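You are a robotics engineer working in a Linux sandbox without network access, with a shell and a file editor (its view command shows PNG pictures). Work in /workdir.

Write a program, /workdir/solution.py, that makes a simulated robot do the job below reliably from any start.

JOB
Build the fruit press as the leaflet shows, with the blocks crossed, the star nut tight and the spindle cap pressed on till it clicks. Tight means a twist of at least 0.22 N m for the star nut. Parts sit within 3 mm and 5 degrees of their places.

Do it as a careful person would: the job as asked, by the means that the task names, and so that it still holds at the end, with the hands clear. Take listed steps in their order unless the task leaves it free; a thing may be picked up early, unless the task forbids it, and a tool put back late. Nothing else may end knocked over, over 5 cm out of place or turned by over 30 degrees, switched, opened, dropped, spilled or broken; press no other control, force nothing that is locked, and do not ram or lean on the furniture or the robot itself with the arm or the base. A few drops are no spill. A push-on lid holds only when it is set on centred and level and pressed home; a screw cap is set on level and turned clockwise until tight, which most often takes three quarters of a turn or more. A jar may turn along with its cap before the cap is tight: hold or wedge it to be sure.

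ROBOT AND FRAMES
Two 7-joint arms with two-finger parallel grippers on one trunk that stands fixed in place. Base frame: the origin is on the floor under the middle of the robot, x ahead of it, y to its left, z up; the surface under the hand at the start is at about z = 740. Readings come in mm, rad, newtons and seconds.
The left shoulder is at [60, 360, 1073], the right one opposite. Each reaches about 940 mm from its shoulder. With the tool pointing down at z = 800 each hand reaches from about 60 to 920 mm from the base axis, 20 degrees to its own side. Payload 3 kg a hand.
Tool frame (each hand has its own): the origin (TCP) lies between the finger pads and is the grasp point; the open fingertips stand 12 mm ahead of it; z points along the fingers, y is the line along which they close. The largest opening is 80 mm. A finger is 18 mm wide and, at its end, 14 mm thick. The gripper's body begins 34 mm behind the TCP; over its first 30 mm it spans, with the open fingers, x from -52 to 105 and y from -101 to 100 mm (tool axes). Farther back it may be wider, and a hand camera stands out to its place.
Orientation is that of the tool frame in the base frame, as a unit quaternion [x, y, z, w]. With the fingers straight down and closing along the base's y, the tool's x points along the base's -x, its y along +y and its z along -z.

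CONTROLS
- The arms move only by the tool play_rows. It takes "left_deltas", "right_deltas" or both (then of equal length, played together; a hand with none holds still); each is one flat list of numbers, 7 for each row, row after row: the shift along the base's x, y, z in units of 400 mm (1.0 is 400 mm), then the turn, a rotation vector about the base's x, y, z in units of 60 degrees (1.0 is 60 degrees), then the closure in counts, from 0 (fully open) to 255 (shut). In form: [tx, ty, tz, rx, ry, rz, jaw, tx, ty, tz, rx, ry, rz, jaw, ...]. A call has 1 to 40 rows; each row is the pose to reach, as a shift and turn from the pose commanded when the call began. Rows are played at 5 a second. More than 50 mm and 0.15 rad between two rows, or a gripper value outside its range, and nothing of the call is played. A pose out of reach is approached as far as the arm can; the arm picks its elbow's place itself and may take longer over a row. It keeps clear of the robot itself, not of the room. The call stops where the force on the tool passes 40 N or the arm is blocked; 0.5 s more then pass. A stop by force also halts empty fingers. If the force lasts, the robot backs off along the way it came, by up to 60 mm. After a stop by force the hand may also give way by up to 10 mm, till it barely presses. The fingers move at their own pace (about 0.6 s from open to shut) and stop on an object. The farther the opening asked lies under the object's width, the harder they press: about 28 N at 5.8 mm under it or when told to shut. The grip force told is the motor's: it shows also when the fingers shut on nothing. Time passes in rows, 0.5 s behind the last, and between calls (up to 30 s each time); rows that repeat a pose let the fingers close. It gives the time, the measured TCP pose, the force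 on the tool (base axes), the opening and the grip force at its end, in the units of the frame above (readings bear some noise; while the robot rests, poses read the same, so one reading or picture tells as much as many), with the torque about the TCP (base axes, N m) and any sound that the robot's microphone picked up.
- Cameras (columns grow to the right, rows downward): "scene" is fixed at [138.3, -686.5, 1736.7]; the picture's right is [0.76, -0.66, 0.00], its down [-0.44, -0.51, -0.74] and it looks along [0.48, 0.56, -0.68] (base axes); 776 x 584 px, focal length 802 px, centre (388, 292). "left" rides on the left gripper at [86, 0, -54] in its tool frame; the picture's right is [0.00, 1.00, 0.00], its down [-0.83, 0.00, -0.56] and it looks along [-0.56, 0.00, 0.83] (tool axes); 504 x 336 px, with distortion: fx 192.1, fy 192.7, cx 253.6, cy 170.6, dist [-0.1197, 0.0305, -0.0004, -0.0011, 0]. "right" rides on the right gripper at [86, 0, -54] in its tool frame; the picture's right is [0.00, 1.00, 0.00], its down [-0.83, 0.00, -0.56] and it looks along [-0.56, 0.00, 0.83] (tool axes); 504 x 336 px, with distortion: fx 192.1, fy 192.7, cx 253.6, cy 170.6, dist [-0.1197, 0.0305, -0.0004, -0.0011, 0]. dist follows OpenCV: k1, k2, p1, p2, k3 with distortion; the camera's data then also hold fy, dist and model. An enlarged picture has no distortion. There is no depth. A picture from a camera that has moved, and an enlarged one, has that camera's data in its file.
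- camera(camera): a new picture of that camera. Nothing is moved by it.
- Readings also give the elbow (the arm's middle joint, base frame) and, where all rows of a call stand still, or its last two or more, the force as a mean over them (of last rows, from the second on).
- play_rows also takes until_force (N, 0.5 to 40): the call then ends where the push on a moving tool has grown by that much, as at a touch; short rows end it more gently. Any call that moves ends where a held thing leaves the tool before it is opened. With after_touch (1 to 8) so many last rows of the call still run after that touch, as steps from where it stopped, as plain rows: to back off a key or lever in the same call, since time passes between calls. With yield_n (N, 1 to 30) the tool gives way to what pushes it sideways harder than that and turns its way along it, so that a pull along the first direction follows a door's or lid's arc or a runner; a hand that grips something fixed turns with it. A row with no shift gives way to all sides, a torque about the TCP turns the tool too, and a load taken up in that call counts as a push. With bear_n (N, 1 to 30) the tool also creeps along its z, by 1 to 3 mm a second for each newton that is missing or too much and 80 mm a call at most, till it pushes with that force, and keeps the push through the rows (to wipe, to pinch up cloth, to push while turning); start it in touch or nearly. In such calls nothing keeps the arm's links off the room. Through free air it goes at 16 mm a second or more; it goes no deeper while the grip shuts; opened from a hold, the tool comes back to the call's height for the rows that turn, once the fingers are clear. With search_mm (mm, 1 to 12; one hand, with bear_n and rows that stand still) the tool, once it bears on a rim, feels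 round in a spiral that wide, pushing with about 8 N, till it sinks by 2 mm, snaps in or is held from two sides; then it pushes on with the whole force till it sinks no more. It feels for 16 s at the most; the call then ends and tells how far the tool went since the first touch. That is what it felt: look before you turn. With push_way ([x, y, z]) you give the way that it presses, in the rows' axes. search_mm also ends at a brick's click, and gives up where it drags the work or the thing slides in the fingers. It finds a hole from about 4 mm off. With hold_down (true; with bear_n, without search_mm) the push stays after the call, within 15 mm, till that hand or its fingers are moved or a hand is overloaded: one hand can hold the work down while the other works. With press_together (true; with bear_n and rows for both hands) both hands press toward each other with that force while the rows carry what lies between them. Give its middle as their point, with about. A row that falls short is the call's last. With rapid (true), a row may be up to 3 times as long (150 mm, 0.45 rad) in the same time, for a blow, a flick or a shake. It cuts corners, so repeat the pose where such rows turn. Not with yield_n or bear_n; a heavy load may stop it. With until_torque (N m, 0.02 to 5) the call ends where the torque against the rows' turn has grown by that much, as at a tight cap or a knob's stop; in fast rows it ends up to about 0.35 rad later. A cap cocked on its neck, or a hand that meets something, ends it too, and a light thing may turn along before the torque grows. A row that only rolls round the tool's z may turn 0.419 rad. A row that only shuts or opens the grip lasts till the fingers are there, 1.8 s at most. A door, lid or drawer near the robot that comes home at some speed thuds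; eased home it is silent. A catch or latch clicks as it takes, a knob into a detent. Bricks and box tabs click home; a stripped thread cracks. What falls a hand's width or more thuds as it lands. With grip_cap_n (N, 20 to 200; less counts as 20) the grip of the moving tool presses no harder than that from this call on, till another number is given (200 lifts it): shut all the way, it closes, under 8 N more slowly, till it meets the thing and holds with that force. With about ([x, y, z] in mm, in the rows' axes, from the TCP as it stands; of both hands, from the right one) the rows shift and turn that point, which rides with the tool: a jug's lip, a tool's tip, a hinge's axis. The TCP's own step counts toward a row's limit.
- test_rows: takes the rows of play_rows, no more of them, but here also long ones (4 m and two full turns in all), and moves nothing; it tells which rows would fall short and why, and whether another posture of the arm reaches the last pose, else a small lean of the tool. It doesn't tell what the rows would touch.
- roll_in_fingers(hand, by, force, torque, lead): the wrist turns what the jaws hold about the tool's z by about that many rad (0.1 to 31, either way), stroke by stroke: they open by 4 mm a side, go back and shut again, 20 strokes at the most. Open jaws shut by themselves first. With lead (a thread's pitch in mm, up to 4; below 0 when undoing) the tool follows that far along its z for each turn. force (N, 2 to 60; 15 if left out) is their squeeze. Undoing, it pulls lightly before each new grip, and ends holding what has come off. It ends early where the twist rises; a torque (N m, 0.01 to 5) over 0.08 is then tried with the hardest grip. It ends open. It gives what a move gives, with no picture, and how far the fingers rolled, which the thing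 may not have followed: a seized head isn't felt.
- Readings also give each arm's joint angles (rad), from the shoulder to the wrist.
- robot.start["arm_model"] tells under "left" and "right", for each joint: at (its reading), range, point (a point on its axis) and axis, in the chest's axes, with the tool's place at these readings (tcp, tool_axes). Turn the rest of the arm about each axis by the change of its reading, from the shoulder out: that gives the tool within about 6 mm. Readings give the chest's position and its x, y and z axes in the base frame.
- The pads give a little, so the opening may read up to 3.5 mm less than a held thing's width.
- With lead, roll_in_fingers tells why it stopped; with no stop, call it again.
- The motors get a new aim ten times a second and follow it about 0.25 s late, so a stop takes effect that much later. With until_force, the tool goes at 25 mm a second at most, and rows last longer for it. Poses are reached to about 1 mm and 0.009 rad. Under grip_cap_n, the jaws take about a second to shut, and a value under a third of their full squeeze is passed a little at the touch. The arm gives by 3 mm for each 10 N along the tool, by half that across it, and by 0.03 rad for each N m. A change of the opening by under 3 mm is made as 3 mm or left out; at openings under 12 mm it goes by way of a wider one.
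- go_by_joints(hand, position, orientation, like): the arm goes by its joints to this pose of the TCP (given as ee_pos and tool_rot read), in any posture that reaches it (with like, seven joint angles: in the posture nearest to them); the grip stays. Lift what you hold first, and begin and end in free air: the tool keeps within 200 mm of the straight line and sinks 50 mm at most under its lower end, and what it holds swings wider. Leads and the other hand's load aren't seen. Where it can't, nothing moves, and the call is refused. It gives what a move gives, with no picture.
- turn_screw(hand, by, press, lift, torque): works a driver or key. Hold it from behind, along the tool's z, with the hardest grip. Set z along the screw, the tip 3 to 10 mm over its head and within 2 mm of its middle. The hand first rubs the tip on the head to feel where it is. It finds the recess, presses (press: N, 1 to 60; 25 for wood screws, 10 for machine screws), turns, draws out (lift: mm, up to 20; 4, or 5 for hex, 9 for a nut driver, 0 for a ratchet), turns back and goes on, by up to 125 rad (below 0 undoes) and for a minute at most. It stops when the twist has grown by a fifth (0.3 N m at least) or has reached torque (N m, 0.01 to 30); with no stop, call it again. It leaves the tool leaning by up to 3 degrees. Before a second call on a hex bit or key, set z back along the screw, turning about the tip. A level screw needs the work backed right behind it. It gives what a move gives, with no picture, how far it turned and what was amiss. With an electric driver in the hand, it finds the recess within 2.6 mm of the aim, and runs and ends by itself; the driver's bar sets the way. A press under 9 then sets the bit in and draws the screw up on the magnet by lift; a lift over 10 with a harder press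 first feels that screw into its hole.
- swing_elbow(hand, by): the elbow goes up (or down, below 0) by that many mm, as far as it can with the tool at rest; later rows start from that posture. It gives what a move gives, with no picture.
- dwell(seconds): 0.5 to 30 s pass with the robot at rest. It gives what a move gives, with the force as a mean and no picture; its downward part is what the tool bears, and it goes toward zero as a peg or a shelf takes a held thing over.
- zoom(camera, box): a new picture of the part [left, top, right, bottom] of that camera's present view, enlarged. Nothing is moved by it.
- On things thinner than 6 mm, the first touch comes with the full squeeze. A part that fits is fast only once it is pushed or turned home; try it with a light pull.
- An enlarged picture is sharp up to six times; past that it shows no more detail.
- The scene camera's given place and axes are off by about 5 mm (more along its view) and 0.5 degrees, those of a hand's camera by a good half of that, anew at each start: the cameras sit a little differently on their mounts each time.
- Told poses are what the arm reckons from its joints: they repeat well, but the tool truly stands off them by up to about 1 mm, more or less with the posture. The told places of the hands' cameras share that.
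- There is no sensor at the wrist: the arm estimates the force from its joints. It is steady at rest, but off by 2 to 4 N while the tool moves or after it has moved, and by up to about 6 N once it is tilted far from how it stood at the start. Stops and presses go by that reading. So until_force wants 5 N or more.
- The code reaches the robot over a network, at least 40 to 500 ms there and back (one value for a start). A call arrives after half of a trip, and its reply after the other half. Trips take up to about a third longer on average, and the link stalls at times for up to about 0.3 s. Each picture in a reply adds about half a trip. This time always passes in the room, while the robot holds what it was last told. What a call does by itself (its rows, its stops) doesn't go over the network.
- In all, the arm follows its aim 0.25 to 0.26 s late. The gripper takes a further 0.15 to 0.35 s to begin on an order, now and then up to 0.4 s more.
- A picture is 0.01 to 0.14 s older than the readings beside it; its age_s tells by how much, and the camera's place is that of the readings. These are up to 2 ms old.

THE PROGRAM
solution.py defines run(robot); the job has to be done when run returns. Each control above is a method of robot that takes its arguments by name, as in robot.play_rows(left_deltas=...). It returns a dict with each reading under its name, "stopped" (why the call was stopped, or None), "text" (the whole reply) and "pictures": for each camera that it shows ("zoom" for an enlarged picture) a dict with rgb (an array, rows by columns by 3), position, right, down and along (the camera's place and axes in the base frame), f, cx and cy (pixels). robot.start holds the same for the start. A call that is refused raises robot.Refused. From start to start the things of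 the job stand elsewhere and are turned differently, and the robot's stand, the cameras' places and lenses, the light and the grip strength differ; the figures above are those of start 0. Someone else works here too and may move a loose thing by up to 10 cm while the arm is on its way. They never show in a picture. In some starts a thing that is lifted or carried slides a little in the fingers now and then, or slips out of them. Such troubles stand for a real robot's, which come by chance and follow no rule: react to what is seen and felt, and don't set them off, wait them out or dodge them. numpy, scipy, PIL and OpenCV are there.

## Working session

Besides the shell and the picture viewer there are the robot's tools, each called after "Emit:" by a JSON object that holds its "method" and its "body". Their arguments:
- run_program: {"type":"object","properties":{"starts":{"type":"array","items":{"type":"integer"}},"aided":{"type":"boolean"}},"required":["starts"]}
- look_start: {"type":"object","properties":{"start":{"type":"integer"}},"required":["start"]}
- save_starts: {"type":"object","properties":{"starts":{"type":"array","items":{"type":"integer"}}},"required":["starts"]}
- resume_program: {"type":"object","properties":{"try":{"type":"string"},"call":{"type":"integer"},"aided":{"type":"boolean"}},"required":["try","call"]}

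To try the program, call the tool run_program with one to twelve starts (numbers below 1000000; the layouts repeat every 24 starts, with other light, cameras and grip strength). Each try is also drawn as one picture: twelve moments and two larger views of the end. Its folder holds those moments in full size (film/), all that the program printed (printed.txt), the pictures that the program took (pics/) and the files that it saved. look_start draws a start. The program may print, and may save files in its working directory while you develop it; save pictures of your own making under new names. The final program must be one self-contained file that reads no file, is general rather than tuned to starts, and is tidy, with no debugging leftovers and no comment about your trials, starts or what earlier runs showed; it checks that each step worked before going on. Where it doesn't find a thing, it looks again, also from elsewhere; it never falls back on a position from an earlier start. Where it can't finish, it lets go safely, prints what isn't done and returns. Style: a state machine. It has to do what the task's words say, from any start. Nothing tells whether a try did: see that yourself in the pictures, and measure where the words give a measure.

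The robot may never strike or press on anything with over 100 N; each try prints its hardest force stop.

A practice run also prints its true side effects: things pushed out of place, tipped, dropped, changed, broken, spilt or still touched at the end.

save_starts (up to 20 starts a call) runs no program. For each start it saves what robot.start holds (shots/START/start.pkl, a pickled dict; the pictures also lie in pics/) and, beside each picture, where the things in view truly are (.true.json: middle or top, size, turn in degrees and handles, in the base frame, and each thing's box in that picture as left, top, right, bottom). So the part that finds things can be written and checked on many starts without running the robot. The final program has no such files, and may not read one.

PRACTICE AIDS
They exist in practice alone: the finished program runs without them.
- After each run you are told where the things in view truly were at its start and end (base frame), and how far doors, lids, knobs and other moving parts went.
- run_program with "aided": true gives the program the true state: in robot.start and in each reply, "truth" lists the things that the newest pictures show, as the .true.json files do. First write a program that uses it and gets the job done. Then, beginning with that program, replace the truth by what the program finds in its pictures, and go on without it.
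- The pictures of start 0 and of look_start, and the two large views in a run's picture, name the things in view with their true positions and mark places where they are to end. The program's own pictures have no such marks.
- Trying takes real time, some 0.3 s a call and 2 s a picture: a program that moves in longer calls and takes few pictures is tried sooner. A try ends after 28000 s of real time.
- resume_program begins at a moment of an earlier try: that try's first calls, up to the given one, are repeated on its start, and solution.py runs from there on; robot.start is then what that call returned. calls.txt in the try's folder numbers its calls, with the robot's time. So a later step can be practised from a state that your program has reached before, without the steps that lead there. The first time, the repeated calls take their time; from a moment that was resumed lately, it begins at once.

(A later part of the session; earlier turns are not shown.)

View /workdir/dev/m2.png

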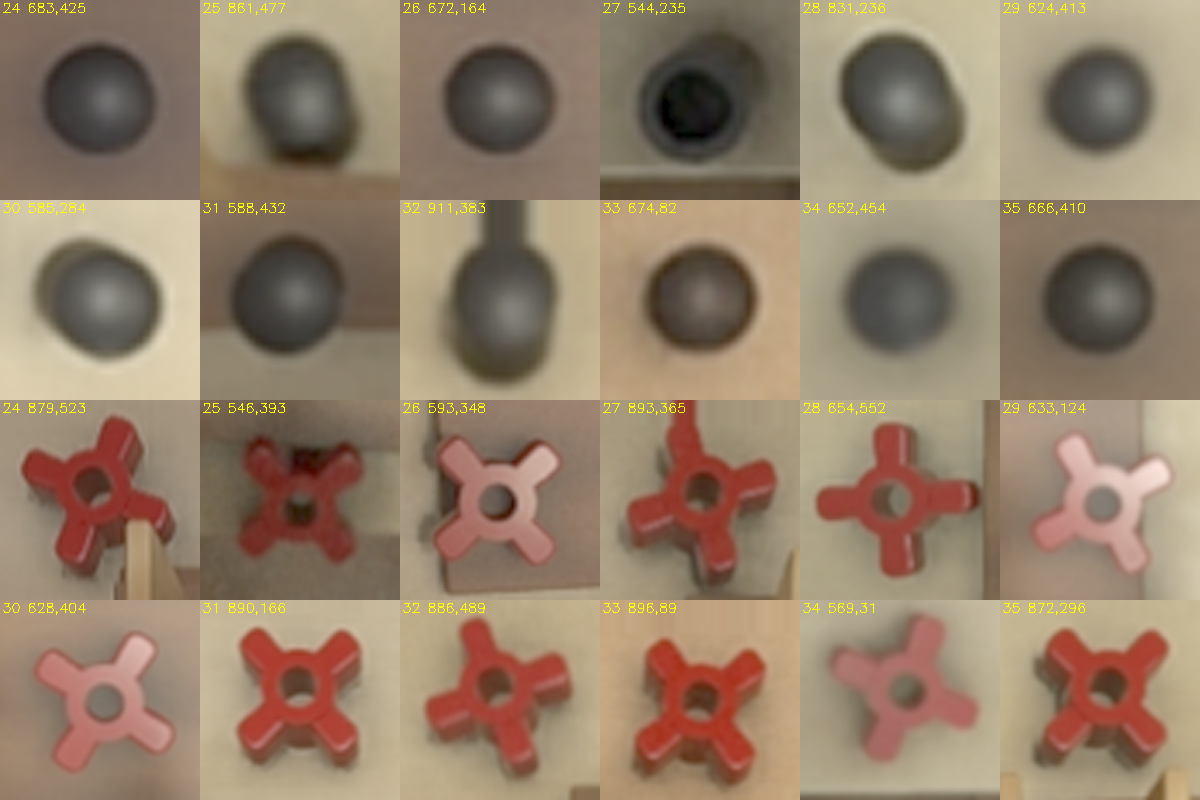

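View /workdir/dev/m.png

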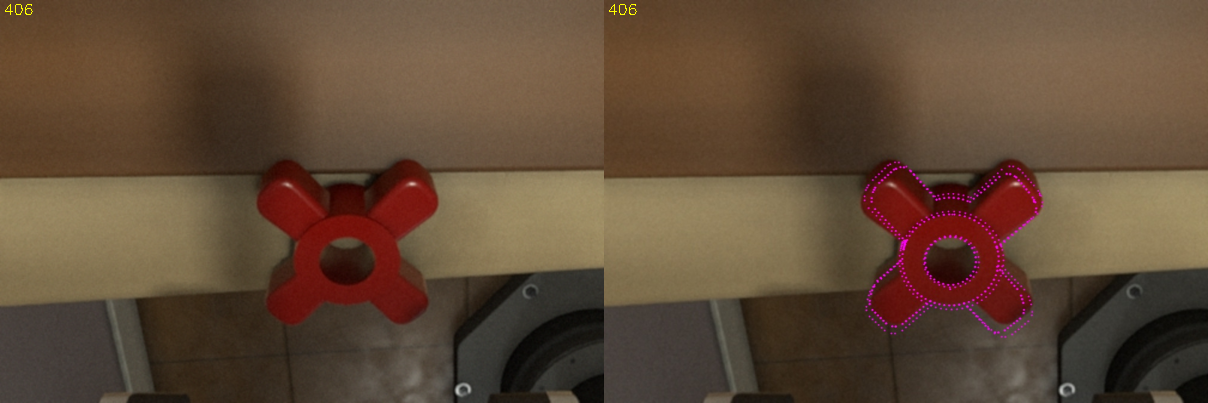

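```bash
cd /workdir; ls; ls src dev; wc -l src/*; cat dev/mk.sh; cat dev/f.sh; cat dev/s.sh
```

```text
__pycache__
dev
pics
runs
shots
solution.py
src
start0
dev:
base.py
bench0.pkl
bench1.pkl
bench3.pkl
bench9.pkl
c1.py
c2.py
det.pkl
e1.py
e2.py
e3.py
e4.py
ed.py
f.sh
g1.pkl
g1.py
g2.pkl
g2.py
g3.py
g4.pkl
g4.py
g5.py
g6.py
gfit.py
hooks.py
k1.py
leaf.png
lib.py
m.png
m2.png
mk.sh
mont.py
p1.py
post.pkl
s.sh
show.py
stitch.py
t.py
tools.py
v1.py
v2.py
v3.py
v4.py
v5.py
x1.py
x2.py
x3.py

src:
a_geometry.py
b_shapes.py
c_vision.py
d_arm.py
e_parts.py
f_bench.py
g_plan.py
h_builder.py
  102 src/a_geometry.py
  275 src/b_shapes.py
  225 src/c_vision.py
  195 src/d_arm.py
  129 src/e_parts.py
  129 src/f_bench.py
  176 src/g_plan.py
  406 src/h_builder.py
 1637 total
#!/bin/bash
# mk.sh [final | config-lines-file]
cd /workdir
if [ "$1" = final ]; then cat src/*.py > solution.py; else
python - "$@" <<'PY'
import sys,glob
s=''.join(open(f).read() for f in sorted(glob.glob('src/*.py')))
cfg='\n'.join(open(a).read() if a.endswith('.py') else ("RESUME=%r"%('/workdir/'+a) if a.endswith('.pkl') else a) for a in sys.argv[1:])
open('solution.py','w').write(s+open('dev/hooks.py').read().replace('#CONFIG',cfg))
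PY
fi
python -m py_compile solution.py
f () 
{ 
    grep -v -E "fit #|EXTRA|SEAT" runs/023_start$1/log.txt | awk -v a=$2 -v b=$3 '{if(match($0,/#[0-9]+/)){n=substr($0,RSTART+1,RLENGTH-1)+0} if(n>=a&&n<=b)print}' | sed 's/ T\[[^]]*\]//' | cut -c1-${4:-170}
}
#!/bin/bash
# short account of runs
cd /workdir
for d in runs/$1*; do echo "--- $d $(tail -1 $d/printed.txt | cut -c1-100) $(grep -o 'cpu[0-9]*' $d/log.txt | tail -1)"; awk '/^== /{s=$2" "$3} /^!!|EXTRA/{print s, $0}' $d/log.txt | cut -c1-230 | head -${2:-12}; done
```

```bash
cd /workdir; cat src/a_*.py src/b_*.py src/c_*.py
```

```text
"""Builds the fruit press of the leaflet with two arms and their hand cameras.

Lengths are mm, angles rad unless a name says degrees; a pose is a 4 x 4 matrix in the base frame.
"""
from dataclasses import dataclass, field
from enum import Enum, auto

import cv2
import numpy as np
from scipy.optimize import least_squares
from scipy.spatial import KDTree
from scipy.spatial.transform import Rotation

PI = np.pi
rad = np.radians
norm = np.linalg.norm
inv = np.linalg.inv


# ---------------------------------------------------------------------------------------------
# Poses

def pose(position=(0, 0, 0), rotvec=(0, 0, 0)):
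    result = np.eye(4)
    result[:3, :3] = Rotation.from_rotvec(rotvec).as_matrix()
    result[:3, 3] = position
    return result


def shift(x=0.0, y=0.0, z=0.0):
    return pose((x, y, z))


def upright(position, yaw=0.0):
    return pose(position, (0, 0, yaw))


def hand_pose(position, yaw=0.0, lean=0.0):
    """Fingers down. At yaw 0 the camera is on the robot's side; a lean over 0 raises the camera."""
    return upright(position, yaw) @ pose(rotvec=(0, PI + lean, 0))


def apply(transform, points):
    return np.asarray(points, float) @ transform[:3, :3].T + transform[:3, 3]


def place_of(transform):
    return transform[..., :3, 3]


def yaw_of(transform):
    """Heading of a pose, taken from its y axis, which stays level when a hand leans."""
    return np.arctan2(-transform[0, 1], transform[1, 1])


def rotvec_of(transform):
    return Rotation.from_matrix(transform[:3, :3]).as_rotvec()


def wrap(angle, period=2 * PI):
    return (angle + period / 2) % period - period / 2


def apart(a, b):
    """Distance and angle between two poses."""
    return norm(place_of(a) - place_of(b)), norm(rotvec_of(inv(a) @ b))


def unit(vector):
    return vector / norm(vector, axis=-1, keepdims=True)


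def turned(corners, angle):
    c, s = np.cos(angle), np.sin(angle)
    return np.asarray(corners, float) @ [[c, s], [-s, c]]


def rectangle(x0, x1, y0, y1):
    return np.array([(x0, y0), (x1, y0), (x1, y1), (x0, y1)], float)


def octagon(x, y, cut):
    """A rectangle round the origin with its corners cut off."""
    quarter = np.array([(x, y - cut), (x - cut, y)])
    return np.vstack([quarter, quarter[::-1] * (-1, 1), -quarter, quarter[::-1] * (1, -1)])


def outward(corners):
    """The normals of a convex polygon's sides."""
    normals = unit(turned(np.roll(corners, -1, axis=0) - corners, PI / 2))
    return normals * np.sign((corners[0] - corners.mean(0)) @ normals[0])


def circle(radius, count, start=0.0, end=2 * PI):
    angles = start + (np.arange(count) + 0.5) / count * (end - start)
    return radius * np.c_[np.cos(angles), np.sin(angles)]


def at_height(corners, z):
    return np.c_[corners, np.full(len(corners), z)]


# ---------------------------------------------------------------------------------------------
# Shapes: each part in its own axes, z up from its foot

class Shape:
    """The edges by which a thing is known in a picture, and the convex pieces that it fills."""

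    def __init__(self, gap=3.0):
        self.gap = gap
        self.points, self.tangents = np.empty((0, 3)), np.empty((0, 3))
        self.soft = []          # which points lie on edges so round that they only show in outline
        self.barrels = []       # radius, foot and top of upright cylinders, known by their outline
        self.pieces = []        # corners, foot and top of prisms
        self.planes = []        # the same as normals and offsets

    def add(self, points, tangents):
        self.points = np.vstack([self.points, points])
        self.tangents = np.vstack([self.tangents, np.broadcast_to(tangents, np.shape(points))])

    def line(self, a, b, gap=None):
        step = np.subtract(b, a)
        count = max(1, round(norm(step) / (gap or self.gap)))
        self.add(a + np.outer(np.arange(1, count + 1) / (count + 1), step), unit(step))

    def path(self, corners, z, closed=False):
        corners = at_height(corners, z)
        for a, b in zip(corners, np.roll(corners, -1, axis=0) if closed else corners[1:]):
            self.line(a, b)

    def arc(self, radius, z, start=0.0, end=2 * PI, centre=(0, 0)):
        ways = circle(1.0, max(2, round(radius * (end - start) / self.gap)), start, end)
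        self.add(at_height(centre + radius * ways, z), at_height(turned(ways, PI / 2), 0))

    def fill(self, corners, foot, top, bevel=0.0):
        corners = np.asarray(corners, float)
        normals = outward(corners)
        offsets = (normals * corners).sum(1)
        faces = [(at_height(normals, 0), offsets), ([(0, 0, 1), (0, 0, -1)], [top, -foot])]
        if bevel:
            faces += [(at_height(normals, way) / np.sqrt(2), (offsets - bevel + way * z) / np.sqrt(2))
                      for way, z in ((1, top), (-1, foot))]
        self.pieces.append((corners, foot, top))
        self.planes.append(tuple(np.concatenate(half) for half in zip(*faces)))

    def fill_ring(self, inner, outer, foot, top, count=16, start=0.0, end=2 * PI):
        step = (end - start) / count
        for angle in start + step * np.arange(count):
            a, b = turned((1, 0), angle), turned((1, 0), angle + step)
            near = inner / np.cos(step / 2)
            self.fill([near * a, outer * a, outer * b, near * b], foot, top)

    def prism(self, corners, foot, top):
        for z in (foot, top):
            self.path(corners, z, closed=True)
        for corner in corners:
            self.line((*corner, foot), (*corner, top))
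        self.fill(corners, foot, top)

    def rounded_prism(self, corners, foot, top, bevel):
        first = len(self.points)
        normals = outward(corners)
        mitres = normals + np.roll(normals, 1, axis=0)
        inset = corners - 2 * bevel * mitres / np.square(mitres).sum(1, keepdims=True)
        for z, loop in ((foot, inset), (foot + bevel, corners), (top - bevel, corners), (top, inset)):
            self.path(loop, z, closed=True)
        for corner in corners:
            self.line((*corner, foot + bevel), (*corner, top - bevel), gap=3.0)
        self.fill(corners, foot, top, bevel)
        self.soft += range(first, len(self.points))

    def tube(self, inner, outer, foot, top):
        for z in (foot, top):
            self.arc(outer, z)
        self.arc(inner, top)
        self.barrels.append((outer, foot, top))
        self.fill_ring(inner, outer, foot, top)

    def edges(self, eye):
        """Points and tangents of the edges and outlines that an eye at this place sees."""
        points, tangents = [self.points], [self.tangents]
        for radius, foot, top in self.barrels:
            heights = np.linspace(foot, top, round((top - foot) / self.gap) + 3)[1:-1]
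            if norm(eye[:2]) > 1.5 * radius:
                for sense in (-1, 1):
                    spot = turned(radius * unit(eye[:2]), sense * np.arccos(radius / norm(eye[:2])))
                    points.append(np.c_[np.tile(spot, (len(heights), 1)), heights])
                    tangents.append(np.tile((0.0, 0.0, 1.0), (len(heights), 1)))
        points, tangents = np.vstack(points), np.vstack(tangents)
        hidden = self.hides(points, eye)
        hidden[self.soft] |= self.hides(points[self.soft], 2 * points[self.soft] - eye)
        return points[~hidden], tangents[~hidden]

    def hides(self, points, eye, margin=-0.25):
        """Which points lie behind or inside this shape, grown by the margin."""
        hidden = np.zeros(len(points), bool)
        for normals, offsets in self.planes:
            room, rate = offsets + margin - points @ normals.T, (eye - points) @ normals.T
            share = room / np.where(abs(rate) < 1e-9, 1e-9, rate)
            enter = np.where(rate < 0, share, 0.0).max(1)
            hidden |= np.maximum(enter, 0.0) < np.minimum(np.where(rate >= 0, share, 1.0).min(1), 1.0)
        return hidden

    def skin(self, gap=6.0):
        """Points all over the pieces."""
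        points = []
        for corners, foot, top in self.pieces:
            rim = np.vstack([np.linspace(a, b, int(norm(b - a) / gap) + 1, endpoint=False)
                             for a, b in zip(corners, np.roll(corners, -1, axis=0))])
            points += [at_height(rim, z) for z in np.linspace(foot, top, int((top - foot) / gap) + 2)]
        return np.vstack(points)

    @property
    def bounds(self):
        """The eight corners of the box round the shape."""
        corners = np.vstack([at_height(corners, z) for corners, *heights in self.pieces for z in heights])
        return np.array(np.meshgrid(*np.c_[corners.min(0), corners.max(0)])).reshape(3, -1).T


FLOOR, RING_TOP, SPINDLE_TOP = 59.5, 113.5, 186.3
LOWER_RING_TOP, SLOT_RADIUS, PAN_RADIUS, FOOT_RADIUS = 69.3, 56.67, 80.75, 85.0
FEET = np.array([turned((FOOT_RADIUS, 0), rad(angle)) for angle in (90, 210, 330)])
SPOUT = np.array([(0, -reach, 55) for reach in (90, 95, 100, 105)])


def frame_shape():
    """The frame; its spout points along -y."""
    shape, slant = Shape(gap=4.0), np.tan(PI / 10)
    inner, near, far, outer, half = 49.83, 52.17, 61.16, 63.45, 14.6
    for angle in np.arange(10) * PI / 5:
        def side(radius):
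            return turned([(radius, -radius * slant), (radius, radius * slant)], angle)
        slot = turned(rectangle(near, far, -half, half), angle)
        shape.path(slot, RING_TOP, closed=True)
        shape.path(side(inner), RING_TOP)
        shape.path(side(outer), RING_TOP)
        for foot, top in ((RING_TOP - 10, RING_TOP), (FLOOR, LOWER_RING_TOP)):
            shape.fill([*side(inner), *side(near)[::-1]], foot, top)
            shape.fill([*side(far), *side(outer)[::-1]], foot, top)
            shape.fill([slot[3], slot[2], *turned(slot[[1, 0]], PI / 5)], foot, top)
    for angle in -PI / 2 + np.arange(5) * 2 * PI / 5:
        shape.fill(turned(rectangle(62, 67.9, -3.9, 3.9), angle), FLOOR, RING_TOP)
    shape.arc(PAN_RADIUS, 75)
    shape.fill(circle(PAN_RADIUS, 20), 50, FLOOR)
    shape.fill(rectangle(-6, 6, -110, -75), 40, 60)
    for foot in FEET:
        shape.fill(foot + circle(11, 8), 0, 20)
    shape.fill(circle(6.9, 12), FLOOR, SPINDLE_TOP - 1.5)
    shape.barrels.append((7.05, SPINDLE_TOP - 40, SPINDLE_TOP - 3))
    shape.gap = 2.0
    shape.arc(5.5, SPINDLE_TOP)
    return shape


def drain_shape():
    shape = Shape(gap=4.0)
    shape.arc(48, 4)
    shape.fill(circle(48, 24), 0, 4)
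    shape.gap = 1.5
    shape.arc(12.9, 19)
    shape.arc(7.7, 19)
    shape.barrels.append((12.9, 4, 19))
    shape.fill_ring(7.7, 12.9, 4, 19)
    return shape


def half_plate_shape():
    """The origin is the middle of the notch; the post stands along +y."""
    shape, outer, notch, thick = Shape(), 47.9, 14.4, 11.9
    for z in (0, thick):
        shape.arc(outer, z, 0.04, PI - 0.04)
        shape.arc(notch, z, 0.12, PI - 0.12)
        for sense in (-1, 1):
            shape.path([(sense * notch, 1.5), (sense * outer, 1.5)], z)
    shape.fill_ring(notch, outer, 0, thick, 12, 0.04, PI - 0.04)
    shape.prism(rectangle(-10.9, 10.9, 16.2, 44.4), thick, 46)
    return shape


def stave_shape():
    shape = Shape(gap=1.0)
    shape.rounded_prism(octagon(14.05, 4.05, 1.5), 0, 80, 1.5)
    return shape


def block_shape():
    shape = Shape()
    shape.prism(rectangle(-43, 43, -15, 15), 0, 18)
    shape.gap = 1.5
    shape.arc(7.8, 18)
    return shape


def washer_shape():
    shape = Shape(gap=1.5)
    shape.tube(7.8, 16.1, 0, 10)
    return shape


def nut_shape():
    shape = Shape(gap=1.5)
    shape.tube(7.4, 14.0, 0, 18)
    for angle in (0, PI / 2):
        shape.rounded_prism(turned(octagon(29.0, 6.5, 2.25), angle), 2.4, 17.4, 2.25)
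    return shape


def cap_shape():
    shape = Shape(gap=1.5)
    for z in (0, 14):
        shape.arc(11.1, z)
    shape.barrels.append((11.1, 0, 14))
    shape.fill(circle(11.1, 16), 0, 14)
    shape.fill(circle(6, 8), 14, 17)
    return shape


RACK_SLOTS = [shift(row, 50.0 * place) for row in (-37.5, 37.5) for place in range(-2, 3)]


def rack_shape(loaded=False):
    """The board and its two bars; the origin is under the middle of the ten staves."""
    shape = Shape(gap=8.0)
    board = rectangle(-204, 79, -129, 129)
    shape.path(board, 0, closed=True)
    shape.pieces.append((board, -10, 0))
    for row in (-37.5, 37.5):
        bar = rectangle(row - 23, row + 23, -126, 126)
        shape.path(bar, 20, closed=True)
        shape.fill(bar, 0, 20)
    shape.gap = 4.0
    for slot in RACK_SLOTS if loaded else ():
        shape.prism(rectangle(-14, 14, -4, 4) + place_of(slot)[:2], 20, 80)
    return shape


def palm_shape():
    """The gripper's body from the side: its x and y are the tool's x and z."""
    shape = Shape()
    flank = np.array([(17, -34), (20, -48), (25, -85), (27, -108)])
    shape.fill([*flank, *(flank[::-1] * (-1, 1))], -101, 101)
    shape.fill(rectangle(-52, -20, -83, -46), -17, 17)
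    return shape


def bracket_shape():
    """The hand camera on its bracket and the wrist, in the palm's axes."""
    shape = Shape()
    shape.fill([(75, -62), (96, -50), (110, -70), (90, -84)], -22, 22)
    shape.fill([(25, -93), (82, -70), (88, -84), (25, -108)], -15, 15)
    shape.fill(rectangle(-45, 45, -260, -110), -40, 40)
    return shape


def finger_shape():
    """A finger: its x leads away from the pad's face, its y is the tool's z."""
    shape = Shape()
    shape.fill([(0, 12), (14.5, 12), (26.5, -23), (26.5, -34), (0, -34)], -9.3, 9.3)
    return shape


FRAME, RACK, LOADED_RACK = frame_shape(), rack_shape(), rack_shape(loaded=True)
PALM, BRACKET, FINGER = palm_shape(), bracket_shape(), finger_shape()
PALM_IN_TOOL = pose(rotvec=(PI / 2, 0, 0))
BODY_SKIN = apply(PALM_IN_TOOL, np.vstack([PALM.skin(), BRACKET.skin(10.0)]))
FINGER_SKIN = FINGER.skin(4.0)


def fingers_at(width):
    finger = shift(y=width / 2) @ pose(rotvec=np.full(3, 2 * PI / 3 / np.sqrt(3)))
    return finger, upright((0, 0, 0), PI) @ finger


def hand_skin(width):
    return np.vstack([BODY_SKIN, *(apply(finger, FINGER_SKIN) for finger in fingers_at(width))])


# ---------------------------------------------------------------------------------------------
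# Vision

CAMERA_IN_TOOL = pose((86.2, 0, -53.9), (0, -rad(34.21), 0)) @ upright((0, 0, 0), PI / 2)


def edge_field(image, blur):
    """Edge directions as complex numbers of doubled angle, near 1 in size on any clear edge."""
    if blur > 1:
        image = cv2.GaussianBlur(image, (0, 0), 0.5 * blur)
    dx, dy = (cv2.Sobel(image, cv2.CV_32F, *order) * max(blur, 1) / 8 for order in ((1, 0), (0, 1)))
    xx, yy, xy = (dx * dx).sum(2), (dy * dy).sum(2), (dx * dy).sum(2)
    scale = cv2.dilate(xx + yy, np.ones((2 * round(blur) + 3,) * 2)) + 4 * np.median(xx + yy) + 4 * max(blur, 1) ** 2
    return cv2.GaussianBlur(np.dstack([(yy - xx) / scale, -2 * xy / scale]), (0, 0), min(blur, 0.3 + 0.7 * blur))


def doubled(tangents):
    angles = 2 * np.arctan2(tangents[..., 1], tangents[..., 0])
    return np.stack([np.cos(angles), np.sin(angles)], axis=-1)


def sample(image, pixels, border=cv2.BORDER_CONSTANT, method=cv2.INTER_LINEAR):
    pixels = np.asarray(pixels, np.float32)
    return cv2.remap(image, pixels[..., 0], pixels[..., 1], method, borderMode=border)


def span(reach, step):
    return np.arange(-round(reach / step), round(reach / step) + 1) * step


def lattice(x=(0,), y=(0,), z=(0,), rx=(0,), ry=(0,), rz=(0,)):
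    """All combinations of these shifts and turns."""
    return np.array(np.meshgrid(x, y, z, rx, ry, rz), float).reshape(6, -1).T


@dataclass
class Sighting:
    pose: np.ndarray
    score: float        # share of the edges in sight that the picture shows
    count: int = 0      # of the edge points in sight

    @property
    def evidence(self):
        return self.count * (self.score - 0.4)


class View:
    """An undistorted picture from a hand camera."""

    def __init__(self, picture, mount, width):
        told = np.eye(4)
        told[:3] = np.stack([picture[key] for key in ("right", "down", "along", "position")], axis=1)
        self.told = pose(place_of(told), rotvec_of(told))
        self.picture, self.width = picture, width
        self.tool = self.told @ inv(CAMERA_IN_TOOL)
        self.camera = self.told @ mount
        self.focal, self.centre = picture["f"], np.array([picture["cx"], picture["cy"]]) - 0.5
        self.image = cv2.GaussianBlur(np.asarray(picture["rgb"], np.float32), (0, 0), 0.6)
        self.fields = {}
        self.grain = float(np.median(norm(np.diff(self.image, axis=1), axis=2)))
        self.screens = [(PALM, self.tool @ PALM_IN_TOOL), *((FINGER, self.tool @ at) for at in fingers_at(width))]

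    def pixels(self, points):
        seen = apply(inv(self.camera), points)
        return seen[..., :2] / np.maximum(seen[..., 2:], 1.0) * self.focal + self.centre

    def holds(self, pixels, margin=3):
        return ((pixels > margin) & (pixels < np.array(self.image.shape[1::-1]) - 1 - margin)).all(-1)

    def scale_at(self, point):
        """Pixels to a mm."""
        return self.focal / max(apply(inv(self.camera), point)[2], 1.0)

    def sees(self, points, screens=(), margin=0.5):
        seen = self.holds(self.pixels(points))
        for shape, where in (*self.screens, *screens):
            back = inv(where)
            seen[seen] = ~shape.hides(apply(back, points[seen]), apply(back, place_of(self.camera)), margin)
        return seen

    def colours(self, points):
        return sample(self.image, self.pixels(points)[None], cv2.BORDER_REPLICATE)[0]

    def edges_of(self, shape, where, screens):
        """The edge points in sight and their tangents, in the shape's axes."""
        points, tangents = shape.edges(apply(inv(where), place_of(self.camera)))
        seen = self.sees(apply(where, points), screens)
        return points[seen], tangents[seen]

    def ways(self, points, tangents, where):
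        return unit(self.pixels(apply(where, points + 0.1 * tangents)) - self.pixels(apply(where, points)))

    def sweep(self, shape, guess, axes, steps, screens=(), blur=1.0, count=1):
        """Of the guess moved by each step, given in those axes, the distinct poses that lie best on edges."""
        points, tangents = self.edges_of(shape, guess, screens)
        if len(points) < 8:
            return [guess]
        few = np.linspace(0, len(points) - 1, min(len(points), 300)).astype(int)
        points, tangents = points[few], tangents[few]
        directions, scores = self.directions(blur), np.zeros(len(steps))
        for turn in np.unique(steps[:, 3:], axis=0):
            chosen = (steps[:, 3:] == turn).all(1)
            swung = axes @ pose(rotvec=turn) @ inv(axes) @ guess
            found = sample(directions, self.pixels(apply(swung, points) + (steps[chosen, :3] @ axes[:3, :3].T)[:, None]))
            scores[chosen] = (found * doubled(self.ways(points, tangents, swung))).sum(2).mean(1)
        poses, outlines = [], []
        for step in steps[np.argsort(-scores)[:60 * count - 59]]:
            where = axes @ pose(step[:3], step[3:]) @ inv(axes) @ guess
            outline = self.pixels(apply(where, points))
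            if len(poses) < count and all(norm(outline - other, axis=1).max() > 5 * blur for other in outlines):
                poses.append(where)
                outlines.append(outline)
        return poses

    def directions(self, blur):
        if blur not in self.fields:
            self.fields[blur] = edge_field(self.image, blur)
        return self.fields[blur]

    def nearest_edges(self, pixels, ways, reach):
        """For each pixel, how far across its way an edge lies, and how strong that is."""
        across = turned(ways, PI / 2)
        steps = np.arange(-reach - 1, reach + 1.01, 0.5)
        profile = np.mean([sample(self.image, pixels[:, None] + steps[:, None] * across[:, None] + along * ways[:, None],
                                  cv2.BORDER_REPLICATE, cv2.INTER_CUBIC) for along in (-1.5, 0, 1.5)], axis=0)
        slope = norm(profile[:, 2:] - profile[:, :-2], axis=2)
        before, here, after, steps = slope[:, :-2], slope[:, 1:-1], slope[:, 2:], steps[2:-2]
        merit = np.minimum(here, 25) * np.exp(-(steps / reach) ** 2) * ((here >= before) & (here > after))
        best = np.arange(len(pixels)), merit.argmax(1)
        bend = np.minimum(before[best] - 2 * here[best] + after[best], -1e-6)
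        offsets = steps[best[1]] + 0.25 * np.clip((before[best] - after[best]) / bend, -1, 1)
        return offsets, here[best] * (merit[best] > 0) * (here[best] > 1.5 + 1.5 * self.grain)

    def fit(self, shape, start, axes, spread, screens=(), reaches=(3, 2, 2)):
        """The pose near the start whose edges lie on the picture's; spread says how freely it may move."""
        points, tangents = self.edges_of(shape, start, screens)
        if len(points) < 8:
            return Sighting(start, 0.0)
        change, where = np.zeros(6), start
        for reach in reaches:
            ways = self.ways(points, tangents, where)
            across, pixels = turned(ways, PI / 2), self.pixels(apply(where, points))
            offsets, strength = self.nearest_edges(pixels, ways, reach)

            def misses(amounts):
                moved = axes @ pose(amounts[:3], amounts[3:]) @ inv(axes) @ start
                return ((self.pixels(apply(moved, points)) - pixels) * across).sum(1) - offsets

            slopes = np.stack([(misses(change + 1e-4 * way) - misses(change)) / 1e-4 for way in np.eye(6)], axis=1)
            for _ in range(4):
                miss = misses(change)
                weights = np.minimum(strength / 15, 1) / (1 + (miss / (0.25 * reach)) ** 2) / 0.7 ** 2
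                change -= np.linalg.solve(slopes.T @ (slopes * weights[:, None]) + np.diag(np.power(spread, -2.0)),
                                          slopes.T @ (weights * miss) + change / np.square(spread))
            where = axes @ pose(change[:3], change[3:]) @ inv(axes) @ start
        along = (sample(self.directions(1.0), self.pixels(apply(where, points))[None])[0] * doubled(ways)).sum(1)
        shown = (abs(misses(change)) < 1.2) & (strength > 0) & (along > 0.05)
        return Sighting(where, float(shown.mean()), len(shown))

    def locate(self, shape, guess, reach, rise=0.0, twist=0.0, screens=(), count=1):
        """Finds a thing that stands level within reach of the guess, sideways, in height and in yaw."""
        pixel = 1 / self.scale_at(apply(guess, shape.points.mean(0)))
        axes = shift(*place_of(guess))
        if reach <= 1.5 * pixel:
            return self.fit(shape, guess, axes, (3, 3, max(rise, 1e-3), 1e-5, 1e-5, max(twist, 1e-5)), screens)
        step, size = max(reach / 10, pixel), norm(shape.points[:, :2], axis=1).max()
        steps = lattice(span(reach, step), span(reach, step), span(rise, 2.5 * step), rz=span(twist, 1.5 * step / size))
        nearer = (2.5 * step if step > 1.5 * pixel else 0.0, min(rise, 6 * step), min(twist, 3 * step / size))
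        return max((self.locate(shape, where, *nearer, screens)
                    for where in self.sweep(shape, guess, axes, steps, screens, max(1.0, 0.5 * step / pixel), count)),
                   key=lambda sighting: sighting.score)


class Plan:
    """A raster over the work area: rows along x, columns along y."""

    def __init__(self, low, high, cell):
        self.low, self.cell = np.array(low, float), cell
        self.x, self.y = np.meshgrid(np.arange(low[0], high[0], cell), np.arange(low[1], high[1], cell), indexing="ij")

    def points(self, z):
        return np.dstack([self.x, self.y, np.full(self.x.shape, z)])

    def cells(self, points):
        index = np.round((np.asarray(points)[..., :2] - self.low) / self.cell).astype(int)
        index = np.clip(index, 0, np.subtract(self.x.shape, 1))
        return index[..., 0], index[..., 1]


def sketch_of(shape):
    """The level edges that show from above, by height."""
    points, tangents = shape.edges(np.array([0, 0, 1e4]))
    shown = (points[:, 2] > shape.bounds[:, 2].min() + 3.5) & (abs(tangents[:, 2]) < 0.1)
    return {z: (points[shown & level, :2], tangents[shown & level, :2])
            for z in np.unique(points[shown, 2]) for level in [points[:, 2] == z]}


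def proposals(view, sketch, period, support, count):
    """The likeliest poses of a thing that stands about at the support's height, in a view from above."""
    x, y = place_of(view.camera)[:2]
    plan = Plan((x - 220, y - 360), (x + 330, y + 360), 1.4)
    size = tuple(cv2.getOptimalDFTSize(n) for n in plan.x.shape)
    spectra = {}
    for z in sketch:
        pixels = view.pixels(plan.points(support + z))
        found = edge_field(sample(view.image, pixels, cv2.BORDER_REPLICATE), 0.8) * view.holds(pixels)[..., None]
        spectra[z] = cv2.dft(np.pad(found, [(0, size[0] - found.shape[0]), (0, size[1] - found.shape[1]), (0, 0)]))
    radius = max(norm(points, axis=1).max() for points, _ in sketch.values())
    best, yaws = np.full(size, -1.0), np.zeros(size)
    for yaw in np.linspace(0, period, int(period * radius / 3.5) + 1, endpoint=False):
        product = 0
        for z, (points, tangents) in sketch.items():
            stencil = np.zeros((*size, 2), np.float32)
            index = np.round(turned(points, yaw) / plan.cell).astype(int) % size
            np.add.at(stencil, (index[:, 0], index[:, 1]), doubled(turned(tangents, yaw)[:, ::-1]))
            product = product + cv2.mulSpectrums(spectra[z], cv2.dft(stencil), 0, conjB=True)
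        score = cv2.idft(product, flags=cv2.DFT_SCALE)[..., 0] / sum(len(points) for points, _ in sketch.values())
        yaws[score > best] = yaw
        best = np.maximum(best, score)
    best = best[:plan.x.shape[0], :plan.x.shape[1]]
    peaks = np.argwhere((best == cv2.dilate(best, np.ones((13, 13)))) & (best > 0.1))
    peaks = peaks[np.argsort(-best[tuple(peaks.T)])[:count]]
    return [upright((plan.x[i, j], plan.y[i, j], support), yaws[i, j]) for i, j in peaks]
```

```bash
cd /workdir; cat src/d_*.py src/e_*.py
```

```text
# ---------------------------------------------------------------------------------------------
# Arms

class Trouble(Exception):
    """A step didn't go as planned; perhaps because the given thing isn't where it was."""

    def __init__(self, text, missing=None):
        super().__init__(text)
        self.missing = missing


WRIST_BACK, WRIST_ASIDE, MAX_STRETCH = 206.0, 88.0, 712.0
ROLL_RANGE = (-3.65, 2.05)      # of the last joint
ROLL_EXTRA = 0.2                # what the elbow adds at either end
FULL_OPENING = 80.0
FOREARM_SECTION = np.vstack([at_height(circle(62 * np.cos(dip), 16), -62 * np.sin(dip)) for dip in rad([0, 25, 50, 75])])


class Arm:
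    """One arm with its gripper and camera."""

    def __init__(self, robot, side):
        self.robot, self.side = robot, side
        self.shoulder = np.add(robot.start["chest position"], robot.start["arm_model"][side]["point"][0])
        self.sense = 1.0 if side == "left" else -1.0
        self.lens = robot.start["pictures"][side]
        self.mount = np.eye(4)          # the true camera in the told one
        self.calibrated = False
        self.offset = np.zeros(3)       # the camera's account of the TCP less the reading
        self.opening = FULL_OPENING
        self.heard = ""                 # the sounds during this arm's moves
        self.read(robot.start)
        self.home = self.tool

    def read(self, reply):
        self.reply = reply
        self.heard += str(reply.get("heard") or "")
        self.told = pose(reply[self.side + "_ee_pos"], Rotation.from_quat(reply[self.side + "_tool_rot"]).as_rotvec())
        self.roll = reply[self.side + "_joint angles"][6]
        self.width = reply[self.side + "_grip_width"]
        self.force = np.array(reply[self.side + "_contact_force"])
        self.torque = np.array(reply[self.side + "_ft_torque"])

    @property
    def tool(self):
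        return shift(*self.offset) @ self.told

    @property
    def rest(self):
        return hand_pose((430, self.sense * 460, 1060), -self.sense * PI / 2)

    def bearing(self, point):
        return np.arctan2(point[1] - self.shoulder[1], point[0] - self.shoulder[0])

    def wrist(self, tools):
        """Where the forearm ends for poses, as long as it is unrolled."""
        axis, ray = tools[..., :3, 2], place_of(tools) - self.shoulder
        return place_of(tools) - WRIST_BACK * axis - WRIST_ASIDE * unit(ray - (ray * axis).sum(-1, keepdims=True) * axis)

    def forearm(self, tool):
        """Points on the forearm's underside, where it lies as low as it can."""
        wrist = self.wrist(tool)
        return np.vstack([wrist + along * unit(self.shoulder - wrist) + FOREARM_SECTION for along in (0, 50, 100)])

    def posture(self, tools, near=sum(ROLL_RANGE) / 2):
        """Shoulder-to-wrist distance and last joint's angle for poses."""
        wrist = self.wrist(tools)
        x, y = (((wrist - place_of(tools)) * tools[..., :3, axis]).sum(-1) for axis in (0, 1))
        return norm(wrist - self.shoulder, axis=-1), near + wrap(self.sense * np.arctan2(y, x) - near)

    def clockwise_room(self, tool):
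        """How far the hand can turn clockwise from a pose."""
        roll = self.posture(tool)[1]
        return roll - ROLL_RANGE[0] if self.side == "left" else ROLL_RANGE[1] - roll

    def strain(self, tools):
        """0 for easy poses, more near the arm's limits and infinite beyond them."""
        stretch, roll = self.posture(tools)
        spare = np.minimum(roll - ROLL_RANGE[0], ROLL_RANGE[1] - roll)
        strain = np.maximum(0, 1 - (MAX_STRETCH - stretch) / 40) + np.maximum(0, 1 - spare / 0.25) ** 2
        return np.where((stretch > MAX_STRETCH) | (spare < -ROLL_EXTRA), np.inf, strain)

    def drawn_in(self, tool):
        """The pose, drawn level toward the shoulder as far as it takes to reach it."""
        for _ in range(3):
            excess = max(0.0, self.posture(tool)[0] - MAX_STRETCH - 3)
            tool = shift(*excess * unit((self.shoulder - place_of(tool))[:2])) @ tool
        return tool

    def vantage(self, target, yaw, lean, distance, aside=0.0):
        """A pose of about that yaw whose camera has the target that far ahead, and that far toward the picture's top."""
        for _ in range(2):
            tool = hand_pose((0, 0, 0), yaw, lean)
            tool = self.drawn_in(shift(*target - apply(tool @ CAMERA_IN_TOOL, (0, -aside, distance))) @ tool)
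            roll = self.posture(tool)[1]
            yaw += self.sense * (np.clip(roll, *ROLL_RANGE) - roll)
        return tool

    def heading(self, tool, *near):
        """The pose's yaw, unwound as the last joint has to be to get there."""
        rough = self.bearing(place_of(tool)) + self.sense * self.posture(tool, *near)[1]
        return rough + wrap(yaw_of(tool) - rough)

    def between(self, start, goal, pace=40.0, turn_pace=0.13):
        """Evenly spaced poses up to the goal, turning the way that the last joint allows."""
        slight = norm(place_of(goal - start)[:2]) < 50 and apart(start, goal)[1] < 0.3
        yaws = self.heading(start, self.roll), self.heading(goal, self.roll) if slight else self.heading(goal)
        first, last = (pose(rotvec=(0, 0, -yaw)) @ end for yaw, end in zip(yaws, (start, goal)))
        tip = rotvec_of(last @ inv(first))
        distance = norm(place_of(goal) - place_of(start))
        count = int(max(distance / pace, np.hypot(yaws[1] - yaws[0], norm(tip)) / turn_pace)) + 1
        steps = []
        for share in np.arange(1, count + 1) / count:
            step = pose(rotvec=(0, 0, yaws[0] + share * (yaws[1] - yaws[0]))) @ pose(rotvec=share * tip) @ first
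            step[:3, 3] = place_of(start) + share * (place_of(goal) - place_of(start))
            steps.append(self.drawn_in(step))
        return steps

    def play(self, steps, **options):
        """Plays poses as rows. Returns why the arm stopped early, or None."""
        closure, start = 255 * (1 - self.opening / FULL_OPENING), self.tool
        while steps:
            count = 1
            while count < min(len(steps), 40) and apart(start, steps[count])[1] < 2.9:
                count += 1
            batch, steps = steps[:count], steps[count:]
            rows = [float(value) for step in batch for value in
                    (*(place_of(step) - place_of(start)) / 400, *rotvec_of(step @ inv(start)) / (PI / 3), closure)]
            self.read(self.robot.play_rows(**{self.side + "_deltas": rows}, **options))
            start = batch[-1]
            distance, angle = apart(self.tool, start)
            if self.reply["stopped"] or distance > 15 or angle > 0.1:
                return self.reply["stopped"] or "it fell short"
        return None

    def move(self, *goals, pace=40.0, **options):
        steps = []
        for start, goal in zip((self.tool, *goals), goals):
            steps += self.between(start, goal, pace)
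            steps.append(steps[-1])
        return self.play(steps, **options)

    def go(self, *goals, **options):
        """A move through free air, which nothing may stop."""
        stopped = self.move(*goals, **options)
        if stopped:
            raise Trouble(f"the {self.side} arm stopped on its way: {stopped}")

    def screw(self, axis, angle, lead, pace, **options):
        """Turns clockwise round an upright axis, sinking by the lead for each turn."""
        turns = np.linspace(0, angle, int(angle / pace) + 2)[1:]
        steps = [upright(axis - (0, 0, lead * turn / (2 * PI)), -turn) @ shift(*-axis) @ self.tool for turn in turns]
        return self.play(steps + 2 * steps[-1:], **options)

    def settle(self, goal, within):
        for _ in range(3):
            if norm(place_of(self.tool - goal) * (1, 1, 0.5)) < within:
                break
            self.go(goal, pace=10.0)

    def raise_elbow(self):
        """Swings the elbow back up if it has drifted round the line from shoulder to wrist."""
        line = unit(apply(self.tool, (0, 0, -WRIST_BACK)) - self.shoulder)
        elbow = self.reply[self.side + "_elbow"] - self.shoulder
        aside = elbow - (elbow @ line) * line
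        sag = norm(aside) * norm(line[:2]) - aside[2]
        if sag > 30:
            self.read(self.robot.swing_elbow(hand=self.side, by=float(sag)))

    def set_opening(self, opening, **options):
        self.opening = float(np.clip(opening, 0, FULL_OPENING))
        self.play([self.tool] * 3, **options)

    def spans(self, width):
        """Whether the shut jaws stand as they do on a thing of that width."""
        return width - 4.5 < self.width < width + 2

    def look(self, points, least=28.0):
        """An enlarged picture that holds the given points."""
        height, width = self.lens["rgb"].shape[:2]
        seen = apply(inv(self.tool @ CAMERA_IN_TOOL @ self.mount), points)
        flat = seen[:, :2] / np.maximum(seen[:, 2:], 1.0)
        square = np.minimum((flat ** 2).sum(1, keepdims=True), 3.0)
        k1, k2 = self.lens["dist"][:2]
        pixels = flat * (1 + k1 * square + k2 * square ** 2) * self.lens["f"] + (self.lens["cx"], self.lens["cy"])
        low, high = np.clip([pixels.min(0), pixels.max(0)], 0, (width, height))
        half = np.array([width / height, 1.0])
        half = half * np.clip(((high - low) / 2 / half).max(), least, height / 2 - 0.01)
        middle = np.clip((low + high) / 2, half, (width, height) - half)
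        box = [float(value) for value in (*(middle - half), *(middle + half))]
        view = View(self.robot.zoom(camera=self.side, box=box)["pictures"]["zoom"], self.mount, self.width)
        self.offset = place_of(view.tool) - place_of(self.told)
        return view


# ---------------------------------------------------------------------------------------------
# The parts and the leaflet's steps

@dataclass(eq=False)
class Grip:
    tool: np.ndarray        # the TCP in the part's axes
    width: float            # of the part between the pads
    slack: float            # how much wider the jaws stand open round it
    cost: float = 0.0
    builds: bool = True     # False for a grip that only serves to set the part aside

    def __post_init__(self):
        self.skin = apply(self.tool, hand_skin(min(self.width + self.slack, FULL_OPENING)))


@dataclass(eq=False)
class Kind:
    name: str
    shape: Shape
    period: float           # the turn after which it looks the same; 0 if it is round
    least: float            # the score that a sighting needs
    grips: list = field(default_factory=list)
    spots: np.ndarray = None        # where its colour shows
    tint: callable = None           # tells from the colours there whether it can be this kind

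    def __post_init__(self):
        self.sketch, self.skin = sketch_of(self.shape), self.shape.skin()

    def twins(self, where):
        """All poses that stand for the same place."""
        return [where @ upright((0, 0, 0), turn) for turn in np.arange(0, 2 * PI - 1e-6, self.period or rad(15))]


def redness(colours):
    red, green, blue = np.moveaxis(colours, -1, 0)
    return (red - green - 1.2 * abs(green - blue)) / (red + green + blue + 30)


def is_red(colours):
    return np.median(redness(colours)) > 0.07


def is_warm(colours):
    red, green, blue = np.median(colours, axis=0)
    return red > 1.15 * blue and red > 0.9 * green and green > 0.9 * blue


def is_dotted(colours):
    return colours.mean(1).std() > 0.06 * colours.mean() and np.median(redness(colours)) < 0.05


def is_black(colours):
    colour = np.median(colours, axis=0)
    return colour.max() < 85 and np.ptp(colour) < 8 + 0.3 * colour.max()


def low_grips(width, slack, yaw=0.0, ahead=0.0, cost=0.0, builds=True):
    """Grips whose fingertips reach down almost to the part's foot, at several leans."""
    return [Grip(upright((0, 0, 0), yaw) @ hand_pose((ahead, 0, 2 + 12 * np.cos(lean) + 9 * abs(np.sin(lean))), 0, lean),
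                 width, slack, cost + extra, builds and lean >= 0)
            for lean, extra in zip(rad([-25, 0, 15, 28, 40]), (0.6, 0.3, 0.0, 0.1, 0.3))]


FRAME_KIND = Kind("frame", FRAME, PI / 5, 0.6,
                  [Grip(hand_pose((0, 0, 165), 0, rad(lean)), 14.1, 30) for lean in (0, 15, 28)])
RACK_KIND = Kind("rack", RACK, 2 * PI, 0.45)
FULL_RACK = Kind("rack", LOADED_RACK, 2 * PI, 0.5, [], at_height(rectangle(-170, -100, -80, 80), 0), is_warm)
DRAIN = Kind("drain plate", drain_shape(), 0, 0.55, [Grip(hand_pose((3, 0, 20.5), 0, rad(38)), 25.4, 10)],
             at_height(np.vstack([circle(radius, 20) for radius in (20, 27, 34, 41)]), 4), is_dotted)
HALF_PLATE = Kind("half plate", half_plate_shape(), 2 * PI, 0.7,
                  [Grip(hand_pose((0, 23.5, 47), PI / 2, rad(15)), 21.8, 5),
                   *(Grip(hand_pose((0, 30, 42), yaw, rad(lean)), width, 12, builds=False) for lean in (0, 20, 35)
                     for yaw, width in ((0, 28.2), (PI / 2, 21.8), (PI, 28.2), (-PI / 2, 21.8)))],
                  at_height([(30, 8), (-30, 8), (25, 25), (-25, 25)], 11.8), is_warm)
STAVE = Kind("stave", stave_shape(), PI, 0.5, [Grip(hand_pose((3, 0, 77), 0, rad(38)), 8, 8)])
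BLOCK = Kind("block", block_shape(), PI, 0.72,
             [Grip(hand_pose((12, 0, 20), 0, rad(25)), 30, 7),
              *(Grip(hand_pose((0, 0, 17), 0, rad(lean)), 30, 12, builds=False) for lean in (0, 35))],
             at_height([(x, y) for x in (-35, -20, 20, 35) for y in (-7, 7)], 18), is_warm)
WASHER = Kind("washer", washer_shape(), 0, 0.76, low_grips(32.2, 12), at_height(circle(12, 12), 10), is_warm)
NUT = Kind("star nut", nut_shape(), PI / 2, 0.66,
           low_grips(57.8, 10) + low_grips(45.9, 10, PI / 4, ahead=19, cost=0.5, builds=False)[2:]
           + low_grips(13, 10, ahead=27, cost=1.0, builds=False),
           at_height(np.vstack([circle(radius, 4, -PI / 4, 7 * PI / 4) for radius in (11, 17, 23)]), 17), is_red)
CAP = Kind("spindle cap", cap_shape(), 0, 0.72, low_grips(22.2, 12), at_height(circle(6, 8), 15), is_black)


@dataclass(eq=False)
class Step:
    number: int             # in the leaflet; steps of one number may be taken in any order
    kind: Kind
    seat: np.ndarray        # the part's pose in the frame's axes
    entry: float            # height of the part's foot where the frame begins to guide it
    slide: float = 0.0      # the last bit of the way, which the fingers can't follow


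STEPS = [
    Step(2, DRAIN, shift(z=FLOOR), SPINDLE_TOP, slide=31.0),
    *(Step(3, HALF_PLATE, upright((0, 0, FLOOR + 4), yaw), RING_TOP) for yaw in (0, PI)),
    *(Step(4, STAVE, upright((0, 0, FLOOR), angle) @ upright((SLOT_RADIUS, 0, 0), PI / 2), RING_TOP)
      for angle in np.arange(10) * PI / 5),
    Step(5, BLOCK, upright((0, 0, 110.0), PI / 2), SPINDLE_TOP),
    Step(6, BLOCK, shift(z=128.0), SPINDLE_TOP),
    Step(7, WASHER, shift(z=146.0), SPINDLE_TOP),
    NUT_STEP := Step(8, NUT, shift(z=167.0), SPINDLE_TOP),
    CAP_STEP := Step(9, CAP, shift(z=178.0), SPINDLE_TOP),
]
WRENCH = Grip(hand_pose((0, 0, 16), PI / 4), 35.7, 24)      # the pads lie between the star nut's arms
NUT_HOME, LEAD = 156.0, 2.0


@dataclass(eq=False)
class Thing:
    kind: Kind
    pose: np.ndarray        # None while it is sought


@dataclass(eq=False)
class Fitted:
    """A part that is built in and goes where the frame goes."""
    kind: Kind
    frame: Thing
    seat: np.ndarray

    @property
    def pose(self):
        return self.frame.pose @ self.seat
```

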